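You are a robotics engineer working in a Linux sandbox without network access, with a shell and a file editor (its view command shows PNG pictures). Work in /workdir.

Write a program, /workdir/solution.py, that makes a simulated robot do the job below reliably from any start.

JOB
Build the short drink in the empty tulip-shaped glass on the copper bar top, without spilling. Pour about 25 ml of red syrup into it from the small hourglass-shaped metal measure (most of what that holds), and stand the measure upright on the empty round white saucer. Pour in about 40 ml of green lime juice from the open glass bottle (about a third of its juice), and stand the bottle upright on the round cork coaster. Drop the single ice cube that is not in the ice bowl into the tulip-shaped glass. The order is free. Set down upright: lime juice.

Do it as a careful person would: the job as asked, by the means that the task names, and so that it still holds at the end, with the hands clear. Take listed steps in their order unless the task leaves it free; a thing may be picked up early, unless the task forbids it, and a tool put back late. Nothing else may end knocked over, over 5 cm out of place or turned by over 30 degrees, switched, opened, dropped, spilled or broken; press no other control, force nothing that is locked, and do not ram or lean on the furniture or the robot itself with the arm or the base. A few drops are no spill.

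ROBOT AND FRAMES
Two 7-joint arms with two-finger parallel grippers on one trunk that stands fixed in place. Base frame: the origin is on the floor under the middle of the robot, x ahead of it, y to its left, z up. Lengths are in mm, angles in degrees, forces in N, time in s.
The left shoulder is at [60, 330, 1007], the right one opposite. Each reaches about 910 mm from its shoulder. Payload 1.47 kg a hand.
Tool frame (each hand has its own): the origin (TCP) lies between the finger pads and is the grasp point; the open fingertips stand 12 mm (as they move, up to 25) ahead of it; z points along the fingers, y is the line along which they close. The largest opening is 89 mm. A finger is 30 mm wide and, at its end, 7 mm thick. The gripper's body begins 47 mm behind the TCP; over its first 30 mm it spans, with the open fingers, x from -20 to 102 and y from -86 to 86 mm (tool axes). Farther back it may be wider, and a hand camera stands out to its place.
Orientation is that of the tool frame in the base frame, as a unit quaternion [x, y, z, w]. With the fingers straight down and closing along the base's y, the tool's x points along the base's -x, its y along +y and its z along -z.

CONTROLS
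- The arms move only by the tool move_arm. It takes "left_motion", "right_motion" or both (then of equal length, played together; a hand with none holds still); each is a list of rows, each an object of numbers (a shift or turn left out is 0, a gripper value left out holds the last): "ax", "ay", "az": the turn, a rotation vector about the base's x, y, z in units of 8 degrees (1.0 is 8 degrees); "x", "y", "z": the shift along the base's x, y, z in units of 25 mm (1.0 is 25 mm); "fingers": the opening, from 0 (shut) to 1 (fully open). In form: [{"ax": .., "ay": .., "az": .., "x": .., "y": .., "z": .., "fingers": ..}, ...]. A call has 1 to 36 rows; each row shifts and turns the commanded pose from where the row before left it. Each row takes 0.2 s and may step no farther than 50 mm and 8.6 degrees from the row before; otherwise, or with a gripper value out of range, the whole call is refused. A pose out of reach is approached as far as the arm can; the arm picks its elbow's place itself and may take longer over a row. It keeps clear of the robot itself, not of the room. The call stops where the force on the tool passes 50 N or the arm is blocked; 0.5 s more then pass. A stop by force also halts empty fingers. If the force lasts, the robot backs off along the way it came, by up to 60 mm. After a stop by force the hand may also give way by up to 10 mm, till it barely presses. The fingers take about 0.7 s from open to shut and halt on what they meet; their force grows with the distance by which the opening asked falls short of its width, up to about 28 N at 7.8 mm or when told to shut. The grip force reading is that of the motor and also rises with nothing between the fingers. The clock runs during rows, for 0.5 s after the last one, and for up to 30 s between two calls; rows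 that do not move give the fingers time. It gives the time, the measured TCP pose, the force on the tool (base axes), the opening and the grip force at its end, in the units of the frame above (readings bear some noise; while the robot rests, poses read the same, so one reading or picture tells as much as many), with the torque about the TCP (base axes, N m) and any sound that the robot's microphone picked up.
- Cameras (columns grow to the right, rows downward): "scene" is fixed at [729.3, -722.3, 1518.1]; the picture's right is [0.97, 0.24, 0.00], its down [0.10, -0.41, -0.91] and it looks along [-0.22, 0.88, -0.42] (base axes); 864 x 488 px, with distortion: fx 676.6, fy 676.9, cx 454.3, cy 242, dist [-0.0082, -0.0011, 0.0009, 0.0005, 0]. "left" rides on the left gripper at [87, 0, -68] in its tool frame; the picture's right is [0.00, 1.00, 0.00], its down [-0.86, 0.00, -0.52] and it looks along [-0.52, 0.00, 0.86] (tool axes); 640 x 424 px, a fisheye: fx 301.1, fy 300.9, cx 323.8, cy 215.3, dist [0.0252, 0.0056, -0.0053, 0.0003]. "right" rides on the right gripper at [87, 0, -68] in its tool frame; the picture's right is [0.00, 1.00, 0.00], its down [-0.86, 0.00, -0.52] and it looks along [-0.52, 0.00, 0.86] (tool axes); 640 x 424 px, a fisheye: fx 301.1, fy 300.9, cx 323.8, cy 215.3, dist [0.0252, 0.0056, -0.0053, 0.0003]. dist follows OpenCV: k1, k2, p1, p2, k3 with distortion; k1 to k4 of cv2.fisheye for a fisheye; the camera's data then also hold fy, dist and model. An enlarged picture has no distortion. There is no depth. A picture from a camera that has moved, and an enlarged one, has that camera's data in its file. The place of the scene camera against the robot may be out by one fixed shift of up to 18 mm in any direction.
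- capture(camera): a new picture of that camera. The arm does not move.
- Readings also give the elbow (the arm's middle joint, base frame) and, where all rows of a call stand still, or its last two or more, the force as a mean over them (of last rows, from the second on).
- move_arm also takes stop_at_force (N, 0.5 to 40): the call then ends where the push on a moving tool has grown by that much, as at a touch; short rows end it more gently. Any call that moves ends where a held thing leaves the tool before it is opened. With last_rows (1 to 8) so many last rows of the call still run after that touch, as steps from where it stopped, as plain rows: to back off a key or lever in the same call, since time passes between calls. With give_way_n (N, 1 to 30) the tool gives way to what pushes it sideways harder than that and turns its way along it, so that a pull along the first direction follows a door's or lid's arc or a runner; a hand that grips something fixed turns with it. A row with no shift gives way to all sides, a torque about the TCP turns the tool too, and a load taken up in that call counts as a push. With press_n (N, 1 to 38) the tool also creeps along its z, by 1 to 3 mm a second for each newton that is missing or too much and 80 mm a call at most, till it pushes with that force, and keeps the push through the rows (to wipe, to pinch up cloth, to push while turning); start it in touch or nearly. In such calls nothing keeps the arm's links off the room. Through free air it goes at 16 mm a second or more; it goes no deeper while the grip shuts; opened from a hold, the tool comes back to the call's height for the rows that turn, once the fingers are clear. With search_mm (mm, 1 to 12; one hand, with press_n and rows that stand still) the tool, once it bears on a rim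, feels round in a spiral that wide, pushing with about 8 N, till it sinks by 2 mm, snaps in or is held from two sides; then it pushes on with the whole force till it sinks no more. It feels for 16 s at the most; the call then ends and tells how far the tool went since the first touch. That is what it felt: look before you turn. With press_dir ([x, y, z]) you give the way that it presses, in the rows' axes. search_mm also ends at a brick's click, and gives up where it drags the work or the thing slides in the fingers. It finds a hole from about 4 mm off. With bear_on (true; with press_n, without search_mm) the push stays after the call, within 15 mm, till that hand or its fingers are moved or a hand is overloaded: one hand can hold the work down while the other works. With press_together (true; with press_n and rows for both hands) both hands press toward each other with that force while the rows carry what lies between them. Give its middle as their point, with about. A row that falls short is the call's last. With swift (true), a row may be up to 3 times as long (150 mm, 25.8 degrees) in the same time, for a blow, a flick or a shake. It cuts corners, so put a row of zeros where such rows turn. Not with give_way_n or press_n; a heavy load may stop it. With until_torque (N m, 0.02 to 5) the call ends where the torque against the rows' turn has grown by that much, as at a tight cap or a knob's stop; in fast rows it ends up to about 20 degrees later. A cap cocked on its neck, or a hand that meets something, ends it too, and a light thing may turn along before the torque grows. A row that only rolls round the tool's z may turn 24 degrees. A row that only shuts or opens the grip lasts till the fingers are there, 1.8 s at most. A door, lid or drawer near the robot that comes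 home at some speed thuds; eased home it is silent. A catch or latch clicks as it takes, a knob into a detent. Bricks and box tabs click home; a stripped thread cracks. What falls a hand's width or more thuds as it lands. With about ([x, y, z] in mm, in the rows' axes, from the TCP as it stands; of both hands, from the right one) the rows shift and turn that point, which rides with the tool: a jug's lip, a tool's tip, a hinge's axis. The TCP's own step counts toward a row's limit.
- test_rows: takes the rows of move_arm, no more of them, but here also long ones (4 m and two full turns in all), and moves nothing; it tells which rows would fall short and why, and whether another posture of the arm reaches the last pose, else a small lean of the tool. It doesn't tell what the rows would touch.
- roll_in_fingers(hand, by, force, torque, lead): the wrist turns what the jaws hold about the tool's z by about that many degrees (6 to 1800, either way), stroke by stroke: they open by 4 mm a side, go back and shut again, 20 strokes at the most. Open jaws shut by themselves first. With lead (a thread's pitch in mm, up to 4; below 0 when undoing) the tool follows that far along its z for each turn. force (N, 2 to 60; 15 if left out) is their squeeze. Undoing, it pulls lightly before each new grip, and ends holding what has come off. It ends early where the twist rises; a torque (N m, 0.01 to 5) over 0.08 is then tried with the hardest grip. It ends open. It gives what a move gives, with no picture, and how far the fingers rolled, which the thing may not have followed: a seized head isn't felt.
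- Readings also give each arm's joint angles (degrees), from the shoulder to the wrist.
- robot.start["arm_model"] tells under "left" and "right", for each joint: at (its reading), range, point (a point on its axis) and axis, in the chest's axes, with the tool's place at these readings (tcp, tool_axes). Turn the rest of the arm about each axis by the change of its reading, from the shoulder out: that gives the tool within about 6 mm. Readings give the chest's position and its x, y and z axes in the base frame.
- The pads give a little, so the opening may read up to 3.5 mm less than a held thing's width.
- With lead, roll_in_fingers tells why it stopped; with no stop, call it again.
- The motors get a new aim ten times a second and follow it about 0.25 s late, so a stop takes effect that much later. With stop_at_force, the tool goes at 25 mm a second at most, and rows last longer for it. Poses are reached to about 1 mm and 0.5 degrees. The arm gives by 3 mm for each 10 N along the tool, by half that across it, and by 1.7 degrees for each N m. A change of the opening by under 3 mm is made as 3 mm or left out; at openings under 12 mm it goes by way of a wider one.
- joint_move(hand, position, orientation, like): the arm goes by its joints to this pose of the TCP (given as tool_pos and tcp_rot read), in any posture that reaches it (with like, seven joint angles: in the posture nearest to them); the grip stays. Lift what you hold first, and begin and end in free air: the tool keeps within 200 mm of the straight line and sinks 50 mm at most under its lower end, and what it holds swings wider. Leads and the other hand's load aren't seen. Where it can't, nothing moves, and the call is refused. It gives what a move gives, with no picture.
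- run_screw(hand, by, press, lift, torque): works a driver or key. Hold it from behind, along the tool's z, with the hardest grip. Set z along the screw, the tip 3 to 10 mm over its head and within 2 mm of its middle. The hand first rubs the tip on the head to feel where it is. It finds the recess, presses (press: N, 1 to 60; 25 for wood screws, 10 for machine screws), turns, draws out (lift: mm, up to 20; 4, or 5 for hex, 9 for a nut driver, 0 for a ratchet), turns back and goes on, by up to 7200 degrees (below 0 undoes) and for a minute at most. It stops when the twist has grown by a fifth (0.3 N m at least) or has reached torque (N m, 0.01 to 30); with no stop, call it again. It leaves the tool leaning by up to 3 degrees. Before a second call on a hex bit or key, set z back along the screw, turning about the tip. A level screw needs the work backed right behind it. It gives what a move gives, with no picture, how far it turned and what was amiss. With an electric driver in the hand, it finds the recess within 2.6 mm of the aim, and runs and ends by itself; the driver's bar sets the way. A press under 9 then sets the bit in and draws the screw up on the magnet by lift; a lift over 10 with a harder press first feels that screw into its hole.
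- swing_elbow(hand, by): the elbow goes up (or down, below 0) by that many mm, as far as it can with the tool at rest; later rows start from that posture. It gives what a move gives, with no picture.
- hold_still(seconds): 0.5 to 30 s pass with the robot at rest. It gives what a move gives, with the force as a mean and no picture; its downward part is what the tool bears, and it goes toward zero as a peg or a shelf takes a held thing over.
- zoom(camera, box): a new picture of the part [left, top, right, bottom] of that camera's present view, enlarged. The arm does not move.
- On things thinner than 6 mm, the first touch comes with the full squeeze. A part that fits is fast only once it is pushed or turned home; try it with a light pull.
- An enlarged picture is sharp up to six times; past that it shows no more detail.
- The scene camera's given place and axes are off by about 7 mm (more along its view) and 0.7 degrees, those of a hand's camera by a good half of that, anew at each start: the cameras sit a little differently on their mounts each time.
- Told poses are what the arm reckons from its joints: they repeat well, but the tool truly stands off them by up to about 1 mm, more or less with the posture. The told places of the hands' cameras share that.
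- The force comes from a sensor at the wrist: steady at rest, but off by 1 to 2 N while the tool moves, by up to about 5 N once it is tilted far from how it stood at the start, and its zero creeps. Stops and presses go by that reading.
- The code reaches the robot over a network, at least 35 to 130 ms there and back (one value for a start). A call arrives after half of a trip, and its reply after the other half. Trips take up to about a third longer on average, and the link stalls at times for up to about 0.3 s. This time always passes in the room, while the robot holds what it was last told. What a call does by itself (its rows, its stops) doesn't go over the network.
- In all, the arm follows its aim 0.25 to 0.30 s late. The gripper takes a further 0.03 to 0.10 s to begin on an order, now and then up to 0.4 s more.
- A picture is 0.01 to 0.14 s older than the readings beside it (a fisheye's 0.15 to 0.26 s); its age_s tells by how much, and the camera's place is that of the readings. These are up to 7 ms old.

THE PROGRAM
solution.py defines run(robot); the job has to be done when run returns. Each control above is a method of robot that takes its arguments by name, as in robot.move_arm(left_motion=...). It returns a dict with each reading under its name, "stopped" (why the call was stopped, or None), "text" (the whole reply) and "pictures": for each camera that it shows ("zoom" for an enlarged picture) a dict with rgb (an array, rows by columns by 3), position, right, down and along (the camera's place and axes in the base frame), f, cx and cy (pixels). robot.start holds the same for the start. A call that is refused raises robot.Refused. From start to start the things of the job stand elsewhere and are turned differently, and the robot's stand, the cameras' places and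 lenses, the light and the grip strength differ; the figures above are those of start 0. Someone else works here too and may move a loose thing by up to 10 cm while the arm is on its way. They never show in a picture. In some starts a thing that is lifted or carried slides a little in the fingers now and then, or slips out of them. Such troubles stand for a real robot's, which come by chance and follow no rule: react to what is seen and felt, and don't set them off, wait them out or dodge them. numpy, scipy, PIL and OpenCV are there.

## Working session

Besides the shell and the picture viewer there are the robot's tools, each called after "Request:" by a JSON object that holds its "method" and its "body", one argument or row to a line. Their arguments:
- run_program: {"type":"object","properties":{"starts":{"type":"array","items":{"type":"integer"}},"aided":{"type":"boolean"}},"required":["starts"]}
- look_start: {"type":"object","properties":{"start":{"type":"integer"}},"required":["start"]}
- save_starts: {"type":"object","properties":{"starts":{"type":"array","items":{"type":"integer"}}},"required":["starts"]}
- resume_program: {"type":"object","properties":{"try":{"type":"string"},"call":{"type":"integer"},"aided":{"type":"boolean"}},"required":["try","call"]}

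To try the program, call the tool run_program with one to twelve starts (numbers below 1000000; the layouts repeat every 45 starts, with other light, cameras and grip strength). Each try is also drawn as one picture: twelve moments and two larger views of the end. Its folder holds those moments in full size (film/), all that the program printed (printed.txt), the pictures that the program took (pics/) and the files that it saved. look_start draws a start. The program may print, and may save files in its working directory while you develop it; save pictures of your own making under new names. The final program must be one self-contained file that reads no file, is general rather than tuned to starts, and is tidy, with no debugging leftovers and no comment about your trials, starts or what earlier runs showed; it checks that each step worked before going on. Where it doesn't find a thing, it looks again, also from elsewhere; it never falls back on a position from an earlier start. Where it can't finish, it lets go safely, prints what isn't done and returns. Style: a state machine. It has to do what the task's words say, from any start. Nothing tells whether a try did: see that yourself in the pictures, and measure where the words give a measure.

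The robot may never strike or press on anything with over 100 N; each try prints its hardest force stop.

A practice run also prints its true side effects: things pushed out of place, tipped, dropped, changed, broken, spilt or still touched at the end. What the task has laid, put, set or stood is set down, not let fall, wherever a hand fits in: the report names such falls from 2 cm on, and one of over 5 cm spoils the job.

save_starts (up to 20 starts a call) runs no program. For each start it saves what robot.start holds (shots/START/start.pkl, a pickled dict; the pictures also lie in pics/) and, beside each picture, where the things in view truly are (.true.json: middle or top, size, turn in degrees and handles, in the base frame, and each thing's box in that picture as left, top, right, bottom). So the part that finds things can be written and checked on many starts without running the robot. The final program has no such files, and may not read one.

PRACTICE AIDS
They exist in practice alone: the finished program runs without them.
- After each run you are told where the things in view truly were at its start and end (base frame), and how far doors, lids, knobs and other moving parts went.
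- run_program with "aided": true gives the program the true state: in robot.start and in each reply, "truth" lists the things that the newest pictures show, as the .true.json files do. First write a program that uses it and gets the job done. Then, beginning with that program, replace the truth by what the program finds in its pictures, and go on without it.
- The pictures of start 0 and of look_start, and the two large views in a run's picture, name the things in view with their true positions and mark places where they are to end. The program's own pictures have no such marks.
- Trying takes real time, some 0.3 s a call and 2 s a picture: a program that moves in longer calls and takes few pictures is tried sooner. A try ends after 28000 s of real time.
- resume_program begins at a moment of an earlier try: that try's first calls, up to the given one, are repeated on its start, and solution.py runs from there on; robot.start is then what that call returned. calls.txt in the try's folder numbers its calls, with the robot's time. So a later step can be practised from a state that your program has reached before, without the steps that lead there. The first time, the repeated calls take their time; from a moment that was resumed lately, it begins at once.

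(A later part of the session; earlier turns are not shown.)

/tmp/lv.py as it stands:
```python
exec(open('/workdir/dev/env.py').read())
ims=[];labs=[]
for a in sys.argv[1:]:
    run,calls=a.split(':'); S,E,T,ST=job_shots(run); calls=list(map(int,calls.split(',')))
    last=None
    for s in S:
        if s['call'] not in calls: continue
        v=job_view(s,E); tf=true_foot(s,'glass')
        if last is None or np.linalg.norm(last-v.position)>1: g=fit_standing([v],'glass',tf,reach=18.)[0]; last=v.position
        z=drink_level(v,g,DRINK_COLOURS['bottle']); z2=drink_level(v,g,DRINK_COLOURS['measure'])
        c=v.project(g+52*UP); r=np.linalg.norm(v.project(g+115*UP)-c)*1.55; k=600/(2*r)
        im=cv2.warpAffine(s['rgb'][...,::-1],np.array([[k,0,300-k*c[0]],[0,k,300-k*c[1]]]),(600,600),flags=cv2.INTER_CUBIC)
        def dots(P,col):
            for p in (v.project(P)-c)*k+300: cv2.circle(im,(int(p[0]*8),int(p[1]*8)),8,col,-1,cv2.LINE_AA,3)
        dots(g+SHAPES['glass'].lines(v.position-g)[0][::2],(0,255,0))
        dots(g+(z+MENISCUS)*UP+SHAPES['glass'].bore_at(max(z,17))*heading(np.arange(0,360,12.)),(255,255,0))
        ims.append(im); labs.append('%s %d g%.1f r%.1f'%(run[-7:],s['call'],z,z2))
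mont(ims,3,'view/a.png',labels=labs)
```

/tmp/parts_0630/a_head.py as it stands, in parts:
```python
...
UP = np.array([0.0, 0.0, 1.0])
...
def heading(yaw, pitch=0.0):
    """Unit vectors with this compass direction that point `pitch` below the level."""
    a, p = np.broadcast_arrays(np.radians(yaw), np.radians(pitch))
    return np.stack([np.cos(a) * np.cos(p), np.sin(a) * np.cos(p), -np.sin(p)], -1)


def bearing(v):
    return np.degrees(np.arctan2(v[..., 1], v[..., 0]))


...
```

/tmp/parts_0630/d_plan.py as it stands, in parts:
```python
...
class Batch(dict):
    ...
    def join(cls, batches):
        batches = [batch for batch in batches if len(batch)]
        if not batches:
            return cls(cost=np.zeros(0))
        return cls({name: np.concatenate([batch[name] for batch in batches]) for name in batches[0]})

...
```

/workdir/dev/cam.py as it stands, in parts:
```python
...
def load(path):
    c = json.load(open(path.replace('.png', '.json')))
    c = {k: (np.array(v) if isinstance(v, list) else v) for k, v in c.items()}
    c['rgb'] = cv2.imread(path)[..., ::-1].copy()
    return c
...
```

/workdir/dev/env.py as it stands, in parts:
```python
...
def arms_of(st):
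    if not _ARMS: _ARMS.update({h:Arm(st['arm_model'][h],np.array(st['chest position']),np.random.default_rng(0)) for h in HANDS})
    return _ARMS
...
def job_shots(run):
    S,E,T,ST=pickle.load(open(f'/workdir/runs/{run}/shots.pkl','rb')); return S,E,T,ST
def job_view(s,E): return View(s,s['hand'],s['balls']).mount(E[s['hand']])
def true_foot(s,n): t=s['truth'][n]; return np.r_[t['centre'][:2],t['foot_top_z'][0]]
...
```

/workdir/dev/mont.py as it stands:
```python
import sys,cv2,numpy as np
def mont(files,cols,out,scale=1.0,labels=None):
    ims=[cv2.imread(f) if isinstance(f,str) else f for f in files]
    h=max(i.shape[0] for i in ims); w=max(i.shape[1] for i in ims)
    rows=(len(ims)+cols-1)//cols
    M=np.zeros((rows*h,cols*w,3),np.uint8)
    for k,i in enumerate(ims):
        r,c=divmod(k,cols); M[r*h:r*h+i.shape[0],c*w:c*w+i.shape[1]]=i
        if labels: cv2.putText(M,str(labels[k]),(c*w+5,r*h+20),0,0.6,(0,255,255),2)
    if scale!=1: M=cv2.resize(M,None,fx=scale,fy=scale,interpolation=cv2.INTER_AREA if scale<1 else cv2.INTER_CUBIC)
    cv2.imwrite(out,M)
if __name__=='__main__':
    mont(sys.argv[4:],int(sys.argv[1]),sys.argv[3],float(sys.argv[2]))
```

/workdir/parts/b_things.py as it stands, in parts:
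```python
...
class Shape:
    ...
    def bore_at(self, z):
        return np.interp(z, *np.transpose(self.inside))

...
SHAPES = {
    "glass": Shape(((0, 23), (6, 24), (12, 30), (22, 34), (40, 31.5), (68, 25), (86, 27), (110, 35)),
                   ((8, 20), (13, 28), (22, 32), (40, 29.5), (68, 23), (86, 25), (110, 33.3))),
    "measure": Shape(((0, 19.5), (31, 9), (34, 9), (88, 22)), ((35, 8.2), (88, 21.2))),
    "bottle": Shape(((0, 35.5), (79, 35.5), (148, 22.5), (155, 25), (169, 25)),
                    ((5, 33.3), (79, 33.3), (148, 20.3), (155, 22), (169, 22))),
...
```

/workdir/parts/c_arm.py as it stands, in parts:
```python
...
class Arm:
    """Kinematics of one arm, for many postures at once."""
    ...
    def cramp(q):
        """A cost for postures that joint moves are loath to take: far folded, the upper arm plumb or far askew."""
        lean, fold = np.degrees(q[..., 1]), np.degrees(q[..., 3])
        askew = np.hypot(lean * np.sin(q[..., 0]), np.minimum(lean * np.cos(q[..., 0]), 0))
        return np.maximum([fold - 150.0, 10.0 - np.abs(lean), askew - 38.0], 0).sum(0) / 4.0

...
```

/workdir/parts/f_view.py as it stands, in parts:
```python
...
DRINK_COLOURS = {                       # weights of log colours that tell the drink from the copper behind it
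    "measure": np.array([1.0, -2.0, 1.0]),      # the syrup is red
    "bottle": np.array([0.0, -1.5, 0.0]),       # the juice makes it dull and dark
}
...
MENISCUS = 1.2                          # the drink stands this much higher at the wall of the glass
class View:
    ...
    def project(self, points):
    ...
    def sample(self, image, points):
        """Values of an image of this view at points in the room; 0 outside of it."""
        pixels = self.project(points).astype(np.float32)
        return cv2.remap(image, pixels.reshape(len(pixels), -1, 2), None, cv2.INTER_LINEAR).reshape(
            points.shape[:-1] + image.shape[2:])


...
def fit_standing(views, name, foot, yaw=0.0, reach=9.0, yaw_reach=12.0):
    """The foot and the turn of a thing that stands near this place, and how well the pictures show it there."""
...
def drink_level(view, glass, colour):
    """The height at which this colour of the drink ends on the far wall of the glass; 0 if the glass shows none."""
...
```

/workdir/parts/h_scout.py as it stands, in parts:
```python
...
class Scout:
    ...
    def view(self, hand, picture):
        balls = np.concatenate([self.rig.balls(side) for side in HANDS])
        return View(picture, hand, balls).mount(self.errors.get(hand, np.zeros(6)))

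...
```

```bash
cd /workdir; ls runs/036_start20 runs/036_start20/film; grep -nE "^ *(41[0-9]|42[0-9]|43[0-5])\b" runs/036_start20/calls.txt | cut -c1-260; grep -v "no aim" runs/036_start22/log.txt | cut -c1-230 | head -90
```

```text
runs/036_start20:
calls.txt
film
film.png
heights108.npy
heights282.npy
heights410.npy
heights637.npy
heights733.npy
heights834.npy
heights933.npy
log.txt
pics
plan108.pkl
plan282.pkl
plan410.pkl
plan637.pkl
plan733.pkl
plan834.pkl
plan933.pkl
printed.txt
shots.pkl
solution.py

runs/036_start20/film:
00_0s.png
01_45s.png
02_79s.png
03_129s.png
04_219s.png
05_345s.png
06_481s.png
07_698s.png
08_816s.png
09_1005s.png
10_1185s.png
11_1452s.png
410:410 666.4 s capture
411:411 697.5 s move_arm
412:412 700.7 s joint_move
413:413 702.4 s joint_move
414:414 703.5 s hold_still
415:415 703.7 s capture
416:416 706.6 s move_arm
417:417 709.1 s move_arm
418:418 711.8 s move_arm
419:419 716.4 s move_arm
420:420 720.3 s move_arm
421:421 721.8 s move_arm
422:422 725.0 s joint_move
423:423 726.5 s joint_move
424:424 728.2 s hold_still
425:425 728.3 s zoom
426:426 730.0 s hold_still
427:427 731.9 s joint_move
428:428 735.0 s joint_move
429:429 736.0 s move_arm
430:430 737.5 s move_arm
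431:431 740.4 s move_arm
432:432 743.3 s move_arm
433:433 746.1 s move_arm
434:434 747.5 s move_arm
435:435 749.1 s move_arm
   2 #0 t0.0 SURVEY
  11 #11 t14.0    step left to [-127.   -60.4   13.7  121.2   68.3  121.4  -81.5] got [-119.5  -59.1   12.6  122.    65.4  115.8  -79.3] off 34
  18 #18 t22.7    step right to [-112.7  -49.8   14.3  118.3   63.   112.9  -82.8] got [-105.7  -48.6   12.2  118.9   60.3  108.5  -80.7] off 28
 164 #110 t126.9    find coaster [804.9  85.6 940. ] err [ 1.9 -0.4]
 169 #110 t126.9    find saucer [869.5 416.1 940. ] err [2.5 0.1]
 175 #110 t126.9    find glass [579.  116.3 940. ] err [ 1.  -0.7]
 181 #110 t126.9    find measure [691.9 423.8 940. ] err [ 1.9 -0.2]
 187 #110 t126.9    find bottle [441.7 347.9 940. ] err [ 1.7 -0.1]
 196 #110 t126.9    find cube [396.3 155.2 940. ] err [1.3 0.2]
 265 #110 t126.9 PLAN
 308 #110 t126.9    plan mLP>S w43 p40 c4.7 | bLP>S w71 p20 c6.0 | cR>S w26 p53 c3.5
 308 #110 t126.9 TAKE
 324 #115 t164.3    confirm measure match 0.28 off [1.  1.7] err [2.9 1.5]
 332 #118 t172.4 BRING measure left width 43.1
 354 #120 t185.7 POUR measure left width 41.9
 363 #122 t190.8    watch right away 718 elev 37 from -90 hidden 0.00
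 364 #123 t190.8    confirm glass match 0.35 off [ 0.6 -5.3] err [ 1.6 -6.1]
 366 #124 t190.8    held measure match 0.47 swing -0.2 foot [-0.5 -0.  -0.4] | true tilt 1 middle [-1.2 -0.7 -1.2]
 367 #125 t190.8    level 0.0 = 0.0 ml, tilt 0.1
 389 #130 t199.8    level 20.1 = 28.7 ml, tilt 0.2
 393 #131 t203.6 DELIVER measure left width 41.9
 413 #134 t222.0 STAND measure left width 41.5
 419 #136 t227.3    watch right away 654 elev 38 from -113 hidden 0.00
 420 #137 t227.3    confirm saucer match 0.57 off [-1.6 -4.4] err [ 0.9 -4.2]
 429 #139 t235.8    lowered [-0.1  0.7  1.9]
 434 #143 t240.9    confirm measure match 0.33 off [1.6 4.8] err [ 3.1 -0. ]
 440 #146 t248.2 TAKE
 451 #154 t262.1    confirm bottle match 0.35 off [0.9 1.4] err [2.6 1.3]
 456 #157 t269.1 BRING bottle left width 68.5
 470 #160 t280.3 POUR bottle left width 68.5
 476 #162 t285.3    watch right away 675 elev 41 from -89 hidden 0.00
 477 #163 t285.3    confirm glass match 0.37 off [ 1.2 -5.4] err [ 2.2 -6.2]
 479 #164 t285.3    held bottle match 0.37 swing 0.2 foot [-0.3 -0.   0.1] | true tilt 0 middle [-0.7 -1.3 -0.8]
 480 #165 t285.3    level 19.9 = 28.1 ml, tilt 0.2
 506 #170 t298.7    level 19.9 = 28.1 ml, tilt 79.2
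 535 #174 t306.2    level 20.3 = 29.3 ml, tilt 79.2
 569 #178 t314.0    level 15.1 = 14.5 ml, tilt 79.2
 600 #182 t322.0    level 31.3 = 63.3 ml, tilt 79.3
 631 #186 t330.2    level 16.0 = 16.9 ml, tilt 79.2
 661 #190 t338.6    level 38.3 = 83.4 ml, tilt 79.0
 672 #192 t345.9 DELIVER bottle left width 68.5
 686 #195 t357.2     move_arm ['the left forearm leant on something, up to 8 N']
 686 #195 t357.2 STAND bottle left width 68.5
 692 #197 t361.4    watch right away 578 elev 46 from -102 hidden 0.38
 693 #198 t361.4    confirm coaster match 0.46 off [-1.  -4.3] err [ 0.9 -4.7]
 711 #201 t370.2    lowered [-0.4 -0.1  3.2]
 714 #203 t374.6     move_arm ['heard: thud']
 716 #205 t375.7    confirm bottle match 0.36 off [-0.7  0.8] err [ 0.2 -1.6]
 726 #214 t390.8 TAKE
 734 #221 t401.1    confirm cube match 0.64 off [ 0.2 -1.9] err [ 1.5 -1.7]
 741 #225 t410.8 DELIVER cube right width 26.0
 748 #228 t419.4 DROP cube right width 26.0
 756 #233 t428.4    watch left away 616 elev 26 from 134 hidden 0.00
 757 #234 t428.4    confirm glass match 0.30 off [-2.  1.] err [-1.   0.2]
 764 #240 t435.3    top changed 0.99, pale before 0.27 after 0.50
 773 #246 t447.7 END [] set()
```

```bash
cd /workdir; export OMP_NUM_THREADS=1 OPENBLAS_NUM_THREADS=1; python3 /tmp/lv.py 036_start22:165,174,178,182,186,190; python3 - <<'E'
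exec(open('/workdir/dev/env.py').read())
S,E,T,ST=job_shots('036_start20')
for s in S:
    if s['call'] in (298,299,425):
        p,R=s['poses']['left']; t=s['truth']['bottle']; print(s['call'],np.array(t['centre'])-p,t['tilt'],s['hold'], p)
E
```

```text
298 [-0.9 -2.3 28.6] 0 ('bottle', 'left', {'foot': array([-52.4,   0. ,  20.5]), 'pitch': np.float64(17.486344439341174)}) [ 374.9    2.3 1127.4]
299 [-0.9 -2.3 28.6] 0 ('bottle', 'left', {'foot': array([-52.4,   0. ,  20.5]), 'pitch': np.float64(17.486344439341174)}) [ 374.9    2.3 1127.4]
425 [ -1.4 -10.4   0.2] 0 ('bottle', 'left', {'foot': array([-55.8,   0. ,  21.5]), 'pitch': np.float64(17.177089259888298)}) [ 373.4   -1.6 1130.8]
```

View /workdir/view/a.png

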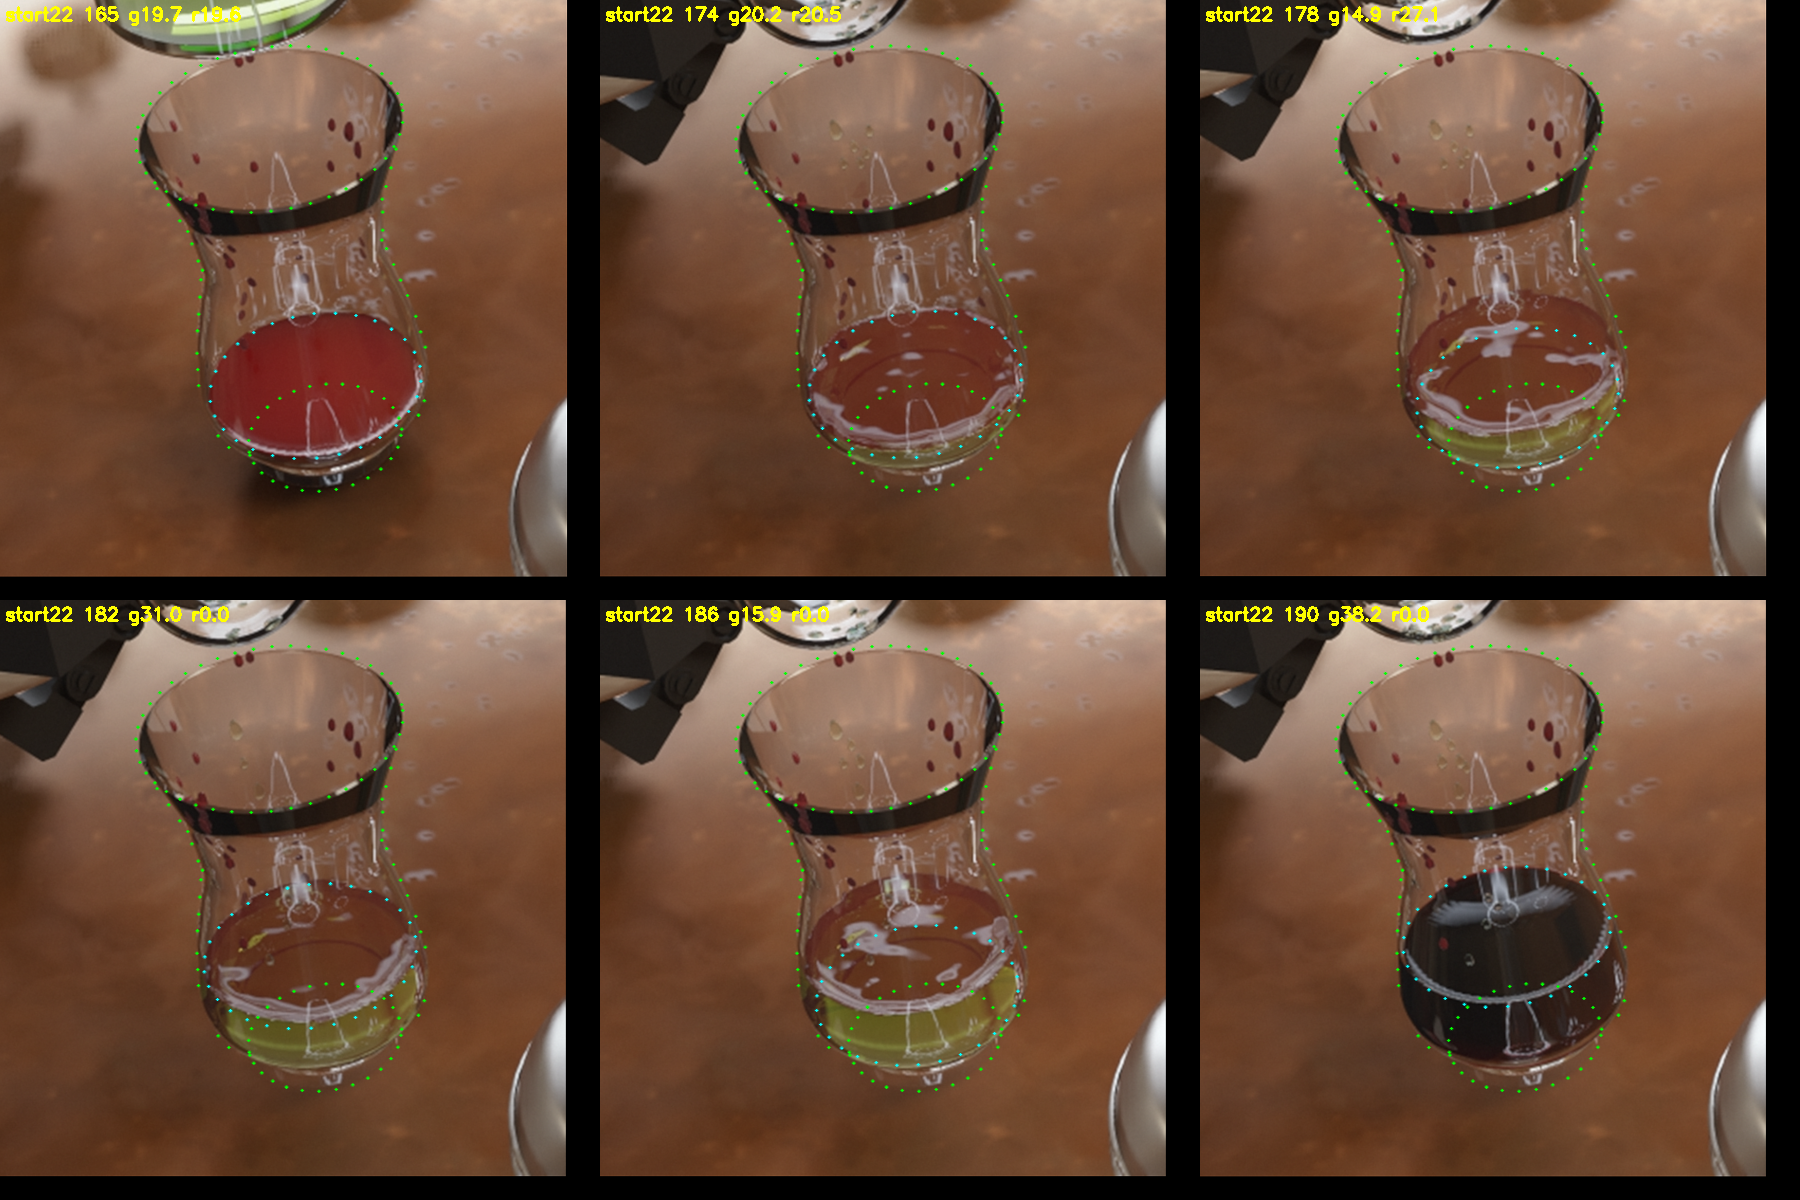

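```bash
cd /workdir; export OMP_NUM_THREADS=1 OPENBLAS_NUM_THREADS=1; cat > /tmp/lv3.py <<'E'
exec(open('/workdir/dev/env.py').read())
WALL=np.arange(8.0,56.0,0.1)
def wall_colours(view, glass):
    arc = heading(bearing(glass - view.position) + np.linspace(-45.0, 45.0, 41))
    heights=WALL[:,None,None]
    return view.sample(view.logs, glass + heights * UP + SHAPES["glass"].bore_at(np.maximum(heights, 17.0)) * arc)
out=[]
for d in sorted(glob.glob('/workdir/runs/03[1-9]*')+glob.glob('/workdir/runs/04*')):
    run=d.split('/')[-1]
    try: S,E,T,ST=job_shots(run)
    except Exception: continue
    S=[s for s in S if s['state']=='pour' and s['truth']['glass'] and s['truth']['glass']['centre'][2]>900]
    groups=[]
    for s in S:
        if not groups or np.linalg.norm(np.subtract(groups[-1][0]['position'],s['position']))>1: groups.append([])
        groups[-1].append(s)
    for g in groups:
        g=[s for i,s in enumerate(g) if abs(s['f']-g[0]['f'])<0.05*g[0]['f']]
        if len(g)<3: continue
        v=job_view(g[0],E); glass=fit_standing([v],'glass',true_foot(g[0],'glass'),reach=18.)[0]
        W=[wall_colours(job_view(s,E),glass) for s in g]
        old=[drink_level(job_view(s,E),glass,DRINK_COLOURS[g[0]['hold'][0]]) for s in g]
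        out.append((run,g[0]['hold'][0],[s['call'] for s in g],W,old))
pickle.dump(out,open('/tmp/walls.pkl','wb')); print(len(out))
E
python3 /tmp/lv3.py; cat > /tmp/lv4.py <<'E'
exec(open('/workdir/dev/env.py').read())
WALL=np.arange(8.0,56.0,0.1)
out=pickle.load(open('/tmp/walls.pkl','rb'))
for run,name,calls,W,old in out:
    print(run,name,calls[0],end=': ')
    for w,o in list(zip(W,old))[1:]:
        change=np.median(w-W[0],1)
        step=np.linalg.norm(ndimage.gaussian_filter1d(change,5.0,0,order=1),axis=1)*5*np.sqrt(2*np.pi)
        pk=np.nonzero((step==ndimage.maximum_filter1d(step,31))&(step>0.04))[0]
        print('[%.1f|'%o,' '.join('%.1f:%.2f'%(WALL[i]-MENISCUS,step[i]) for i in pk[::-1][:3]),end='] ')
    print()
E
python3 /tmp/lv4.py
```

```text
14
032_start14 measure 158: [0.0| ] [19.6| 23.7:0.05 19.6:0.55 14.3:0.09] 
032_start14 bottle 194: [18.8| 52.1:0.05 18.6:0.05] [18.7| 52.0:0.04 19.7:0.05] [18.6| 50.6:0.08 22.5:0.04 19.6:0.10] [18.9| ] [18.8| 51.9:0.05 19.6:0.06] [18.7| 51.9:0.08 19.6:0.09] [18.7| 19.6:0.06] [18.9| ] [18.7| 50.6:0.05 29.9:0.04 18.6:0.08] [18.8| 19.6:0.04] [18.7| 19.7:0.04] [18.8| 52.0:0.05] [16.8| 50.9:0.06 19.1:0.57 16.7:0.26] [17.9| 52.0:0.05 47.9:0.04 19.2:0.46] [20.5| 51.9:0.04 38.2:0.04 19.2:0.43] [10.5| 50.8:0.06 21.6:0.15 19.0:0.40] [10.1| 52.3:0.04 22.0:0.15 19.1:0.39] [25.6| 50.8:0.05 25.7:0.28 22.5:0.08] [26.5| 52.1:0.05 36.9:0.05 26.5:0.31] [0.0| 52.1:0.05 27.5:0.27 22.8:0.08] [17.6| 51.8:0.06 27.5:0.30 19.5:0.80] [12.3| 50.7:0.06 48.1:0.04 29.8:0.12] 
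034_start13 measure 93: [0.0| 38.2:0.05] [17.9| 43.5:0.06 38.0:0.06 34.9:0.04] 
034_start13 bottle 139: [20.5| 25.2:0.04 23.1:0.07 19.7:0.15] [20.4| 23.1:0.06 19.7:0.16] [22.2| 19.9:0.41] [27.9| 27.9:0.18 20.0:0.56 9.2:0.12] [32.7| 32.6:0.15 20.2:0.43 12.2:0.12] 
034_start14 measure 174: [0.0| 50.8:0.05 9.9:0.06] [19.1| 48.0:0.04 38.6:0.06 19.2:0.32] 
034_start14 bottle 217: [17.2| 53.7:0.10 51.2:0.07 43.4:0.14] [17.2| 52.5:0.08 43.2:0.16 40.3:0.12] [19.6| 52.6:0.09 43.2:0.11 40.8:0.12] [27.4| 51.1:0.09 43.2:0.12 35.1:0.06] [28.3| 53.1:0.10 51.0:0.09 43.3:0.13] [29.8| 53.7:0.08 51.2:0.07 41.2:0.14] 
036_start18 measure 128: [0.0| ] [20.1| 20.2:0.49 14.8:0.14] 
036_start18 bottle 172: [18.5| ] [18.4| 19.0:0.05 14.3:0.05] [18.4| 17.1:0.05] [0.0| 24.7:0.09 18.4:0.39 8.4:0.06] 
036_start18 bottle 326: [26.1| 25.6:0.08] [26.6| 26.2:0.32 9.4:0.09] [26.5| 26.2:0.33 20.1:0.05 9.5:0.09] [26.6| 26.1:0.34 9.5:0.10] [26.8| 26.1:0.38 11.2:0.07 8.1:0.06] [30.6| 30.6:0.21 26.3:0.51 18.3:0.06] 
036_start20 measure 147: [0.0| ] [20.3| 20.4:0.38 16.5:0.09 8.1:0.06] 
036_start22 measure 123: [0.0| ] [20.1| 20.3:0.94 16.3:0.08 11.3:0.04] 
036_start22 bottle 163: [19.6| ] [19.7| 17.2:0.15 8.4:0.05] [20.2| 19.4:0.45 16.2:0.09] [14.8| 27.0:0.45 19.6:0.78 16.8:0.86] [30.9| 31.1:0.33 25.3:0.13 19.6:0.80] [15.8| 33.4:0.26 29.1:0.10 25.9:0.11] [38.0| 38.0:0.75 31.2:0.32 19.7:0.38] 
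036_start23 measure 123: [0.0| ] [21.0| 21.0:0.45 18.6:0.31 15.9:0.10] 
036_start23 bottle 167: [20.2| ] [20.1| ] [20.3| 20.0:0.14] [26.4| 26.4:0.39 20.2:0.51] [30.9| 31.2:0.35 27.9:0.06 23.1:0.07] [34.4| 34.6:0.34 29.2:0.09 26.2:0.05] 
```

```bash
cd /workdir; export OMP_NUM_THREADS=1 OPENBLAS_NUM_THREADS=1; cat > /tmp/lv5.py <<'E'
exec(open('/workdir/dev/env.py').read())
out=pickle.load(open('/tmp/walls.pkl','rb'))
ims=[];labs=[]
for run,name,calls,W,old in out:
    if name!='bottle': continue
    S,E,T,ST=job_shots(run); by={s['call']:s for s in S}
    pick={'032_start14':(3,[16,19,22]),'034_start13':(2,[4,5]),'034_start14':(2,[4,6]),'036_start18':(2,[4])}.get(run)
    if not pick or calls[0]==326: continue
    ref=by[calls[pick[0]]]; v=job_view(ref,E); g=true_foot(ref,'glass')
    c=v.project(g+35*UP); r=np.linalg.norm(v.project(g+95*UP)-c)*1.2; k=300/(2*r)
    cut=lambda a: cv2.warpAffine(a,np.array([[k,0,150-k*c[0]],[0,k,150-k*c[1]]]),(300,300),flags=cv2.INTER_CUBIC)
    for i in pick[1]:
        s=by[calls[i]]; d=job_view(s,E).logs-v.logs
        ims+= [cut(s['rgb'][...,::-1]),cut(np.clip(128+d*300,0,255).astype(np.uint8)[...,::-1])]; labs+=[f'{run} {calls[i]}','']
mont(ims,4,'view/a.png',labels=labs)
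E
python3 /tmp/lv5.py
```

```text
(no output)
```

View /workdir/view/a.png

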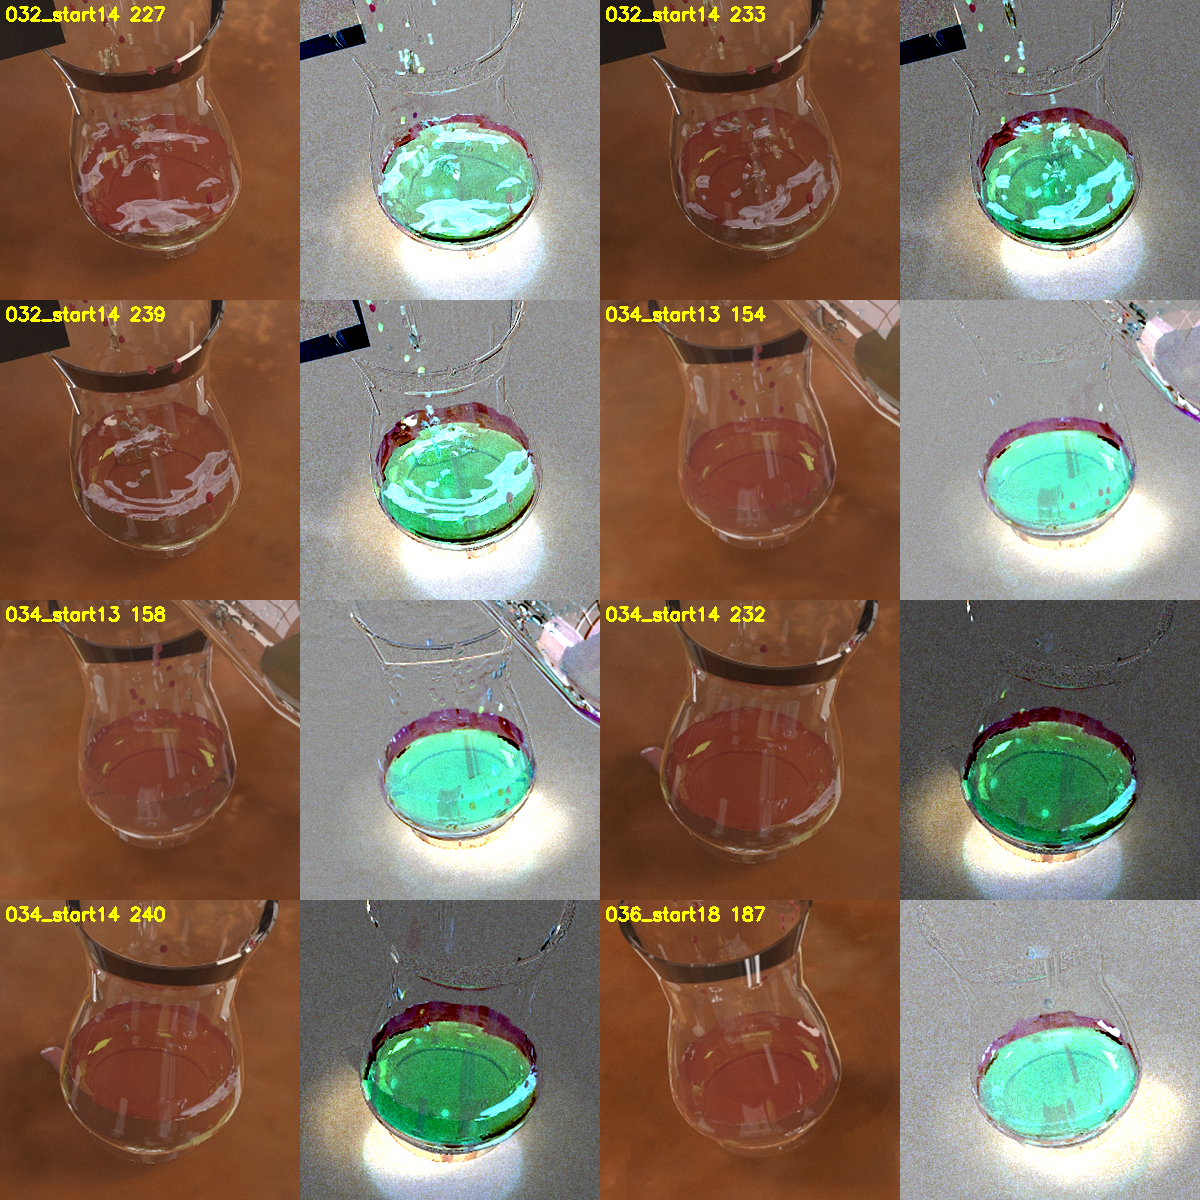

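```bash
cd /workdir; export OMP_NUM_THREADS=1 OPENBLAS_NUM_THREADS=1; cat > /tmp/lv6.py <<'E'
exec(open('/workdir/dev/env.py').read())
WALL=np.arange(8.0,56.0,0.1)
out=pickle.load(open('/tmp/walls.pkl','rb'))
ims=[];labs=[]
for run,name,calls,W,old in out:
    r=0 if name=='measure' else 2
    for i in range(r+1,len(W)):
        if run=='032_start14' and name=='bottle' and (i<13 or i%2): continue
        if name=='measure' and i<2: continue
        ch=ndimage.gaussian_filter1d(np.median(W[i]-W[r],1),3.0,0); ch-=np.median(ch[-100:],0)
        im=np.full((200,300,3),255,np.uint8)
        for y in (-.1,0,.1): cv2.line(im,(0,int(110-y*170)),(300,int(110-y*170)),(200,200,200))
        for x in range(10,56,10): cv2.line(im,(int((x-8+MENISCUS)*6.2),0),(int((x-8+MENISCUS)*6.2),200),(200,200,200))
        for f,col in ((ch@[1,-2,1],(0,0,255)),(-ch[:,1],(0,160,0))):
            cv2.polylines(im,[np.c_[(WALL-8)*6.2,110-f*170].astype(np.int32)],False,col,1,cv2.LINE_AA)
        cv2.putText(im,f'{run[:3]}_{run[9:]} {name[0]} {calls[i]} {old[i]:.1f}',(3,195),0,0.5,(0,0,0),1)
        ims.append(im)
mont(ims,6,'view/a.png')
E
python3 /tmp/lv6.py
```

```text
(no output)
```

View /workdir/view/a.png

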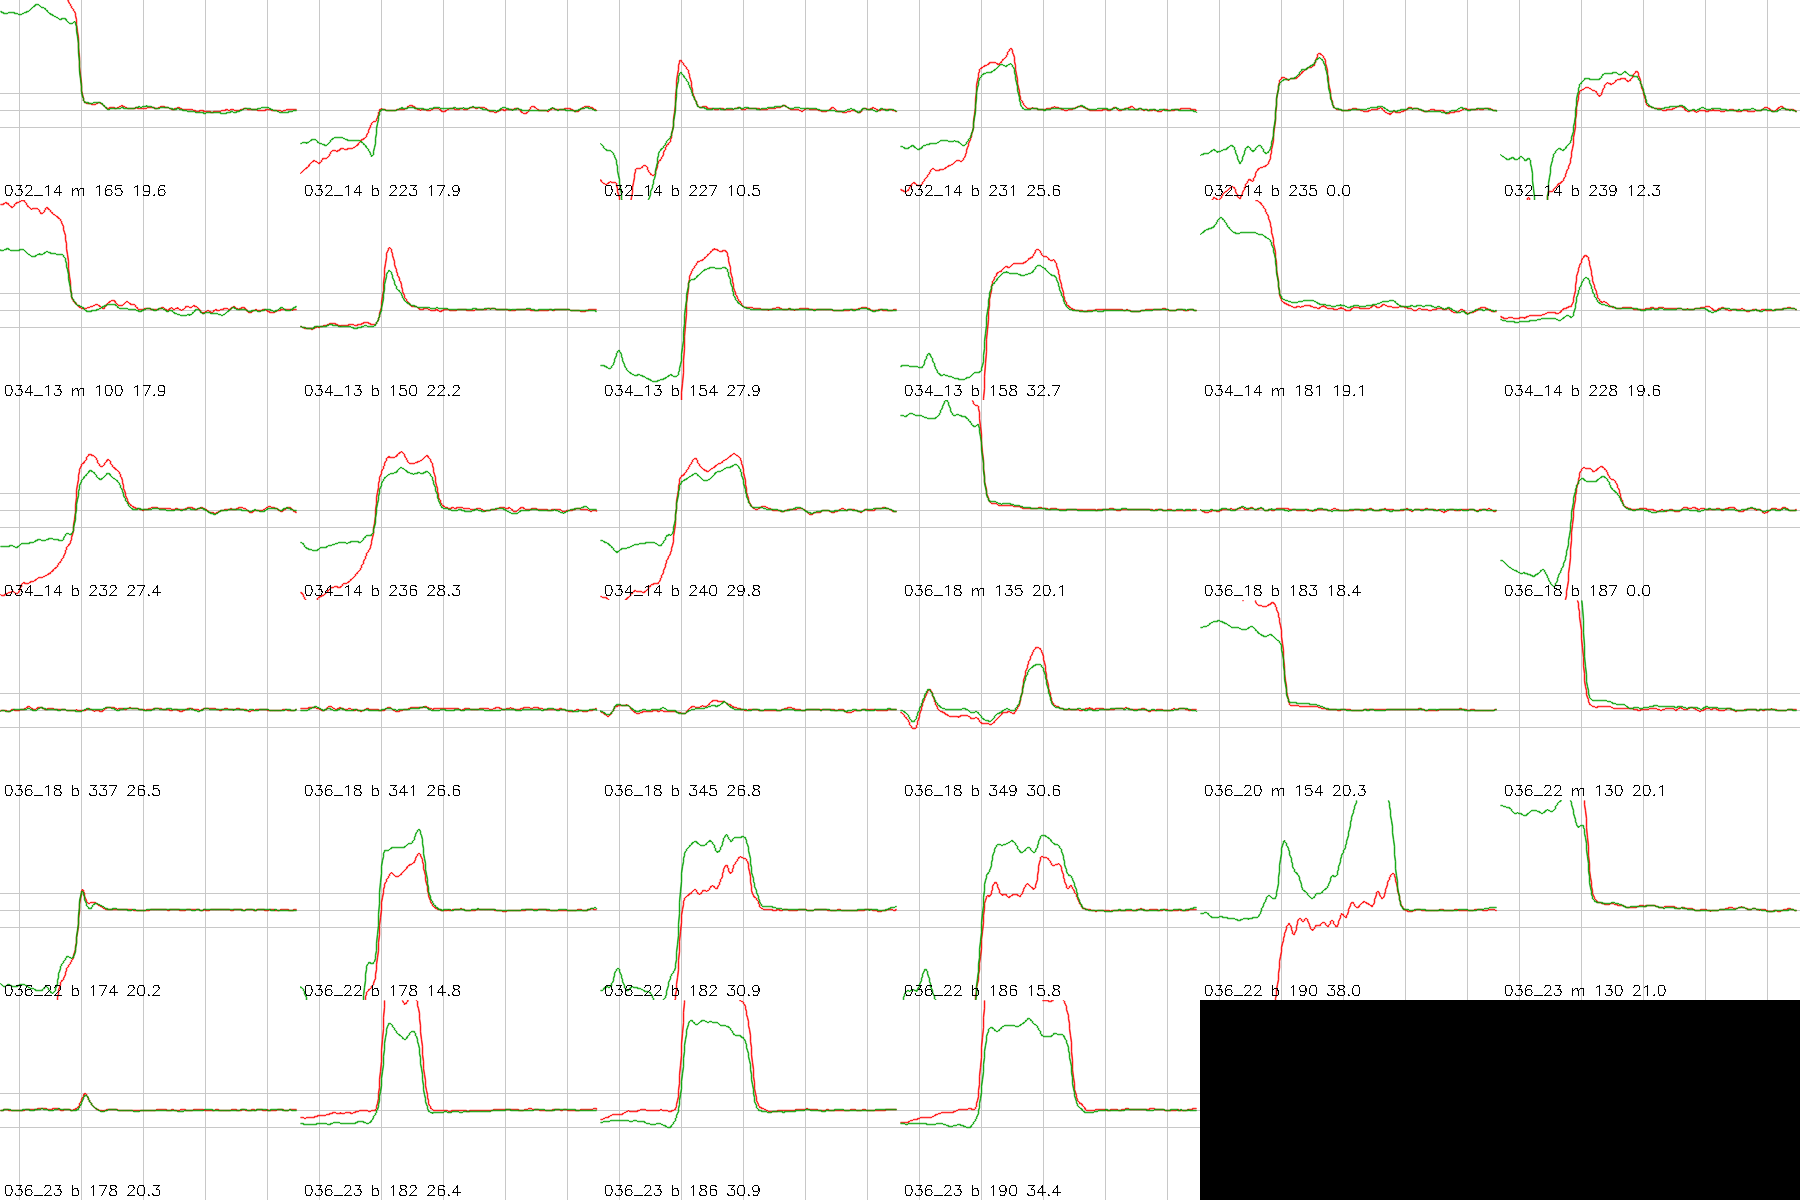

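```bash
cd /workdir; export OMP_NUM_THREADS=1 OPENBLAS_NUM_THREADS=1; cat > /tmp/js2.py <<'E'
exec(open('/workdir/dev/env.py').read())
R=[]
for d in sorted(sum((glob.glob('/workdir/runs/'+p) for p in sys.argv[1:]),[])):
    try: S,E,T,ST=job_shots(d.split('/')[-1])
    except Exception: continue
    R+=[(d[-11:],*s) for s in ST]; del S
print(len(R))
cr=np.array([Arm.cramp(r[3]) for r in R]); off=np.array([r[5] for r in R])
for lo,hi in ((0,.01),(.01,.5),(.5,1),(1,2),(2,3),(3,5),(5,99)):
    m=(cr>=lo)&(cr<hi); print(lo,hi,m.sum(),'>25:',(off[m]>25).sum(),'>45:',((off[m]>45)&np.isfinite(off[m])).sum(),'inf',np.isinf(off[m]).sum())
seen=set()
for r,c in zip(R,cr):
    key=tuple(np.round(r[3],2))
    if r[5]>45 and key not in seen: seen.add(key); print(r[0],r[1][0],np.degrees(r[2]).round(),np.degrees(r[3]).round(),np.degrees(r[4]).round(),'%.0f c%.1f'%(r[5],c))
E
python3 /tmp/js2.py '034*' '036*' | cut -c1-200
```

```text
2963
0 0.01 2418 >25: 25 >45: 1 inf 13
0.01 0.5 248 >25: 5 >45: 1 inf 0
0.5 1 80 >25: 8 >45: 1 inf 0
1 2 107 >25: 29 >45: 0 inf 0
2 3 48 >25: 17 >45: 2 inf 0
3 5 38 >25: 15 >45: 1 inf 0
5 99 24 >25: 22 >45: 10 inf 9
034_start13 r [ -9. -14. -24.  91.  -2.  47.  -5.] [ 44.  24. -21.  68.  45.  16. -38.] [ -9. -14. -24.  91.  -2.  47.  -5.] inf c0.0
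034_start13 l [-73.  36. 101.  69.  -6.  93. -36.] [-81.  60. 123.  63. -16. 108. -42.] [-88.  47. 108.  63.   3. 106. -54.] 73 c5.2
034_start13 l [-92.  54. 122.  59. -11. 112. -74.] [-89.  83. 145.  57. -24. 123. -49.] [-107.   47.   85.   58.   27.  124.  -86.] 196 c11.2
034_start13 r [ 32. -30. -53.  99.  23.  69. -54.] [ 52. -39. -67. 104.  35.  80. -79.] [ 46. -29. -68. 103.  44.  86. -85.] 51 c0.2
034_start13 l [  71.  -14.  -25.   85.  149.  -71. -145.] [107.  12. -86.  86.  51.  29. -35.] [  71.  -14.  -25.   85.  149.  -71. -145.] inf c0.0
034_start14 l [  66.  -12.  -22.   84.  151.  -70. -145.] [105.  12. -85.  85.  52.  29. -34.] [  66.  -12.  -22.   84.  151.  -70. -145.] inf c0.0
034_start14 l [  66.  -12.  -22.   84.  151.  -70. -145.] [ 87.  11. -50.  73.  85. -12. -55.] [ 52.   9.  -6.  67.  94. -18. -74.] 46 c0.0
036_start18 r [-72.  17.  40.  62.  39. 112. -76.] [-80.  35.  56.  57.  47. 134. -97.] [-72.  17.  40.  62.  39. 112. -76.] inf c0.0
036_start18 r [  90.  -31. -103.   61.   25.  115.  -62.] [ 111.  -43. -116.   52.   39.  133.  -89.] [ -24.   37.  -38.   47.   94.  160. -103.] 146 c0.6
036_start19 r [-115.  -47.    4.  130.   66.  110.  -78.] [-120.  -75.   -2.  124.   68.  146.  -79.] [ -29.  -44.    2.  108. -151.  -79.  143.] 377 c6.9
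036_start19 l [-127.  -52.   13.  117.   60.  128.  -96.] [-123.  -75.   -4.  122.   67.  146.  -73.] [-127.  -52.   13.  117.   60.  128.  -96.] inf c6.2
036_start19 r [-121.  -56.   12.  119.   62.  129.  -91.] [-121.  -80.   -4.  123.   67.  141.  -64.] [  30.  -42.    2.  106.  157.  -77. -147.] 498 c7.7
036_start19 l [-121.  -55.   12.  121.   64.  114.  -84.] [-122.  -81.   -5.  127.   72.  146.  -70.] [  59.  -47.   -3.  112.  142.  -79. -136.] 525 c7.5
036_start19 l [-120.  -63.   -5.  128.   38.  129.  -69.] [-126.  -79.  -19.  124.   55.  146.  -70.] [-120.  -63.   -5.  128.   38.  129.  -69.] inf c6.4
036_start19 l [-120.  -46.    5.  125.   42.  123.  -52.] [-126.  -62.   -6.  124.   49.  136.  -63.] [-148.  -60.   -2.  122.   50.  150.  -77.] 98 c3.1
036_start20 l [-120.  -55.   14.  119.   66.  120.  -83.] [-123.  -81.   -6.  127.   73.  146.  -68.] [  54.  -45.   -2.  111.  143.  -78. -136.] 524 c7.5
036_start20 l [  59.  -13.  -15.   87.  150.  -69. -142.] [104.  12. -83.  86.  51.  30. -34.] [  59.  -13.  -15.   87.  150.  -69. -142.] inf c0.0
036_start20 r [-93. -34.   3. 109.  48. 112. -61.] [-129.  -60.   11.  120.   65.  136.  -92.] [-91. -56.   5. 123.  53. 110. -78.] 161 c2.3
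036_start20 l [-122.  -46.   12.  114.   59.  117.  -87.] [-122.  -73.   -6.  119.   61.  146.  -76.] [-122.  -46.   12.  114.   59.  117.  -87.] inf c6.0
036_start20 r [  67.  -14.  -21.   85.  148.  -70. -142.] [103.  12. -85.  86.  62.  29. -52.] [  67.  -14.  -21.   85.  148.  -70. -142.] inf c0.0
036_start21 l [-116.  -55.   11.  121.   64.  121.  -87.] [-123.  -81.   -7.  126.   70.  146.  -68.] [  45.  -44.    2.  110.  148.  -77. -140.] 519 c7.5
036_start21 l [  72.  -15.  -27.   86.  150.  -68. -148.] [107.  11. -86.  85.  51.  30. -36.] [  72.  -15.  -27.   86.  150.  -68. -148.] inf c0.0
036_start21 l [-118.  -54.   12.  120.   65.  119.  -85.] [-125.  -80.   -8.  125.   68.  146.  -70.] [  40.  -46.    2.  110.  150.  -78. -143.] 516 c6.9
036_start21 l [-121.  -49.   13.  121.   66.  116.  -91.] [-122.  -78.   -8.  120.   64.  146.  -70.] [  33.  -43.    5.  105.  156.  -81. -146.] 499 c6.9
036_start21 l [  63.  -11.  -20.   84.  151.  -69. -145.] [105.  12. -85.  85.  52.  30. -35.] [  63.  -11.  -20.   84.  151.  -69. -145.] inf c0.0
036_start21 r [-85. -26.  -1. 104.  42. 114. -62.] [-111.  -53.   10.  124.   64.  115.  -86.] [-78. -52.  -1. 126.  50.  95. -75.] 132 c2.9
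```

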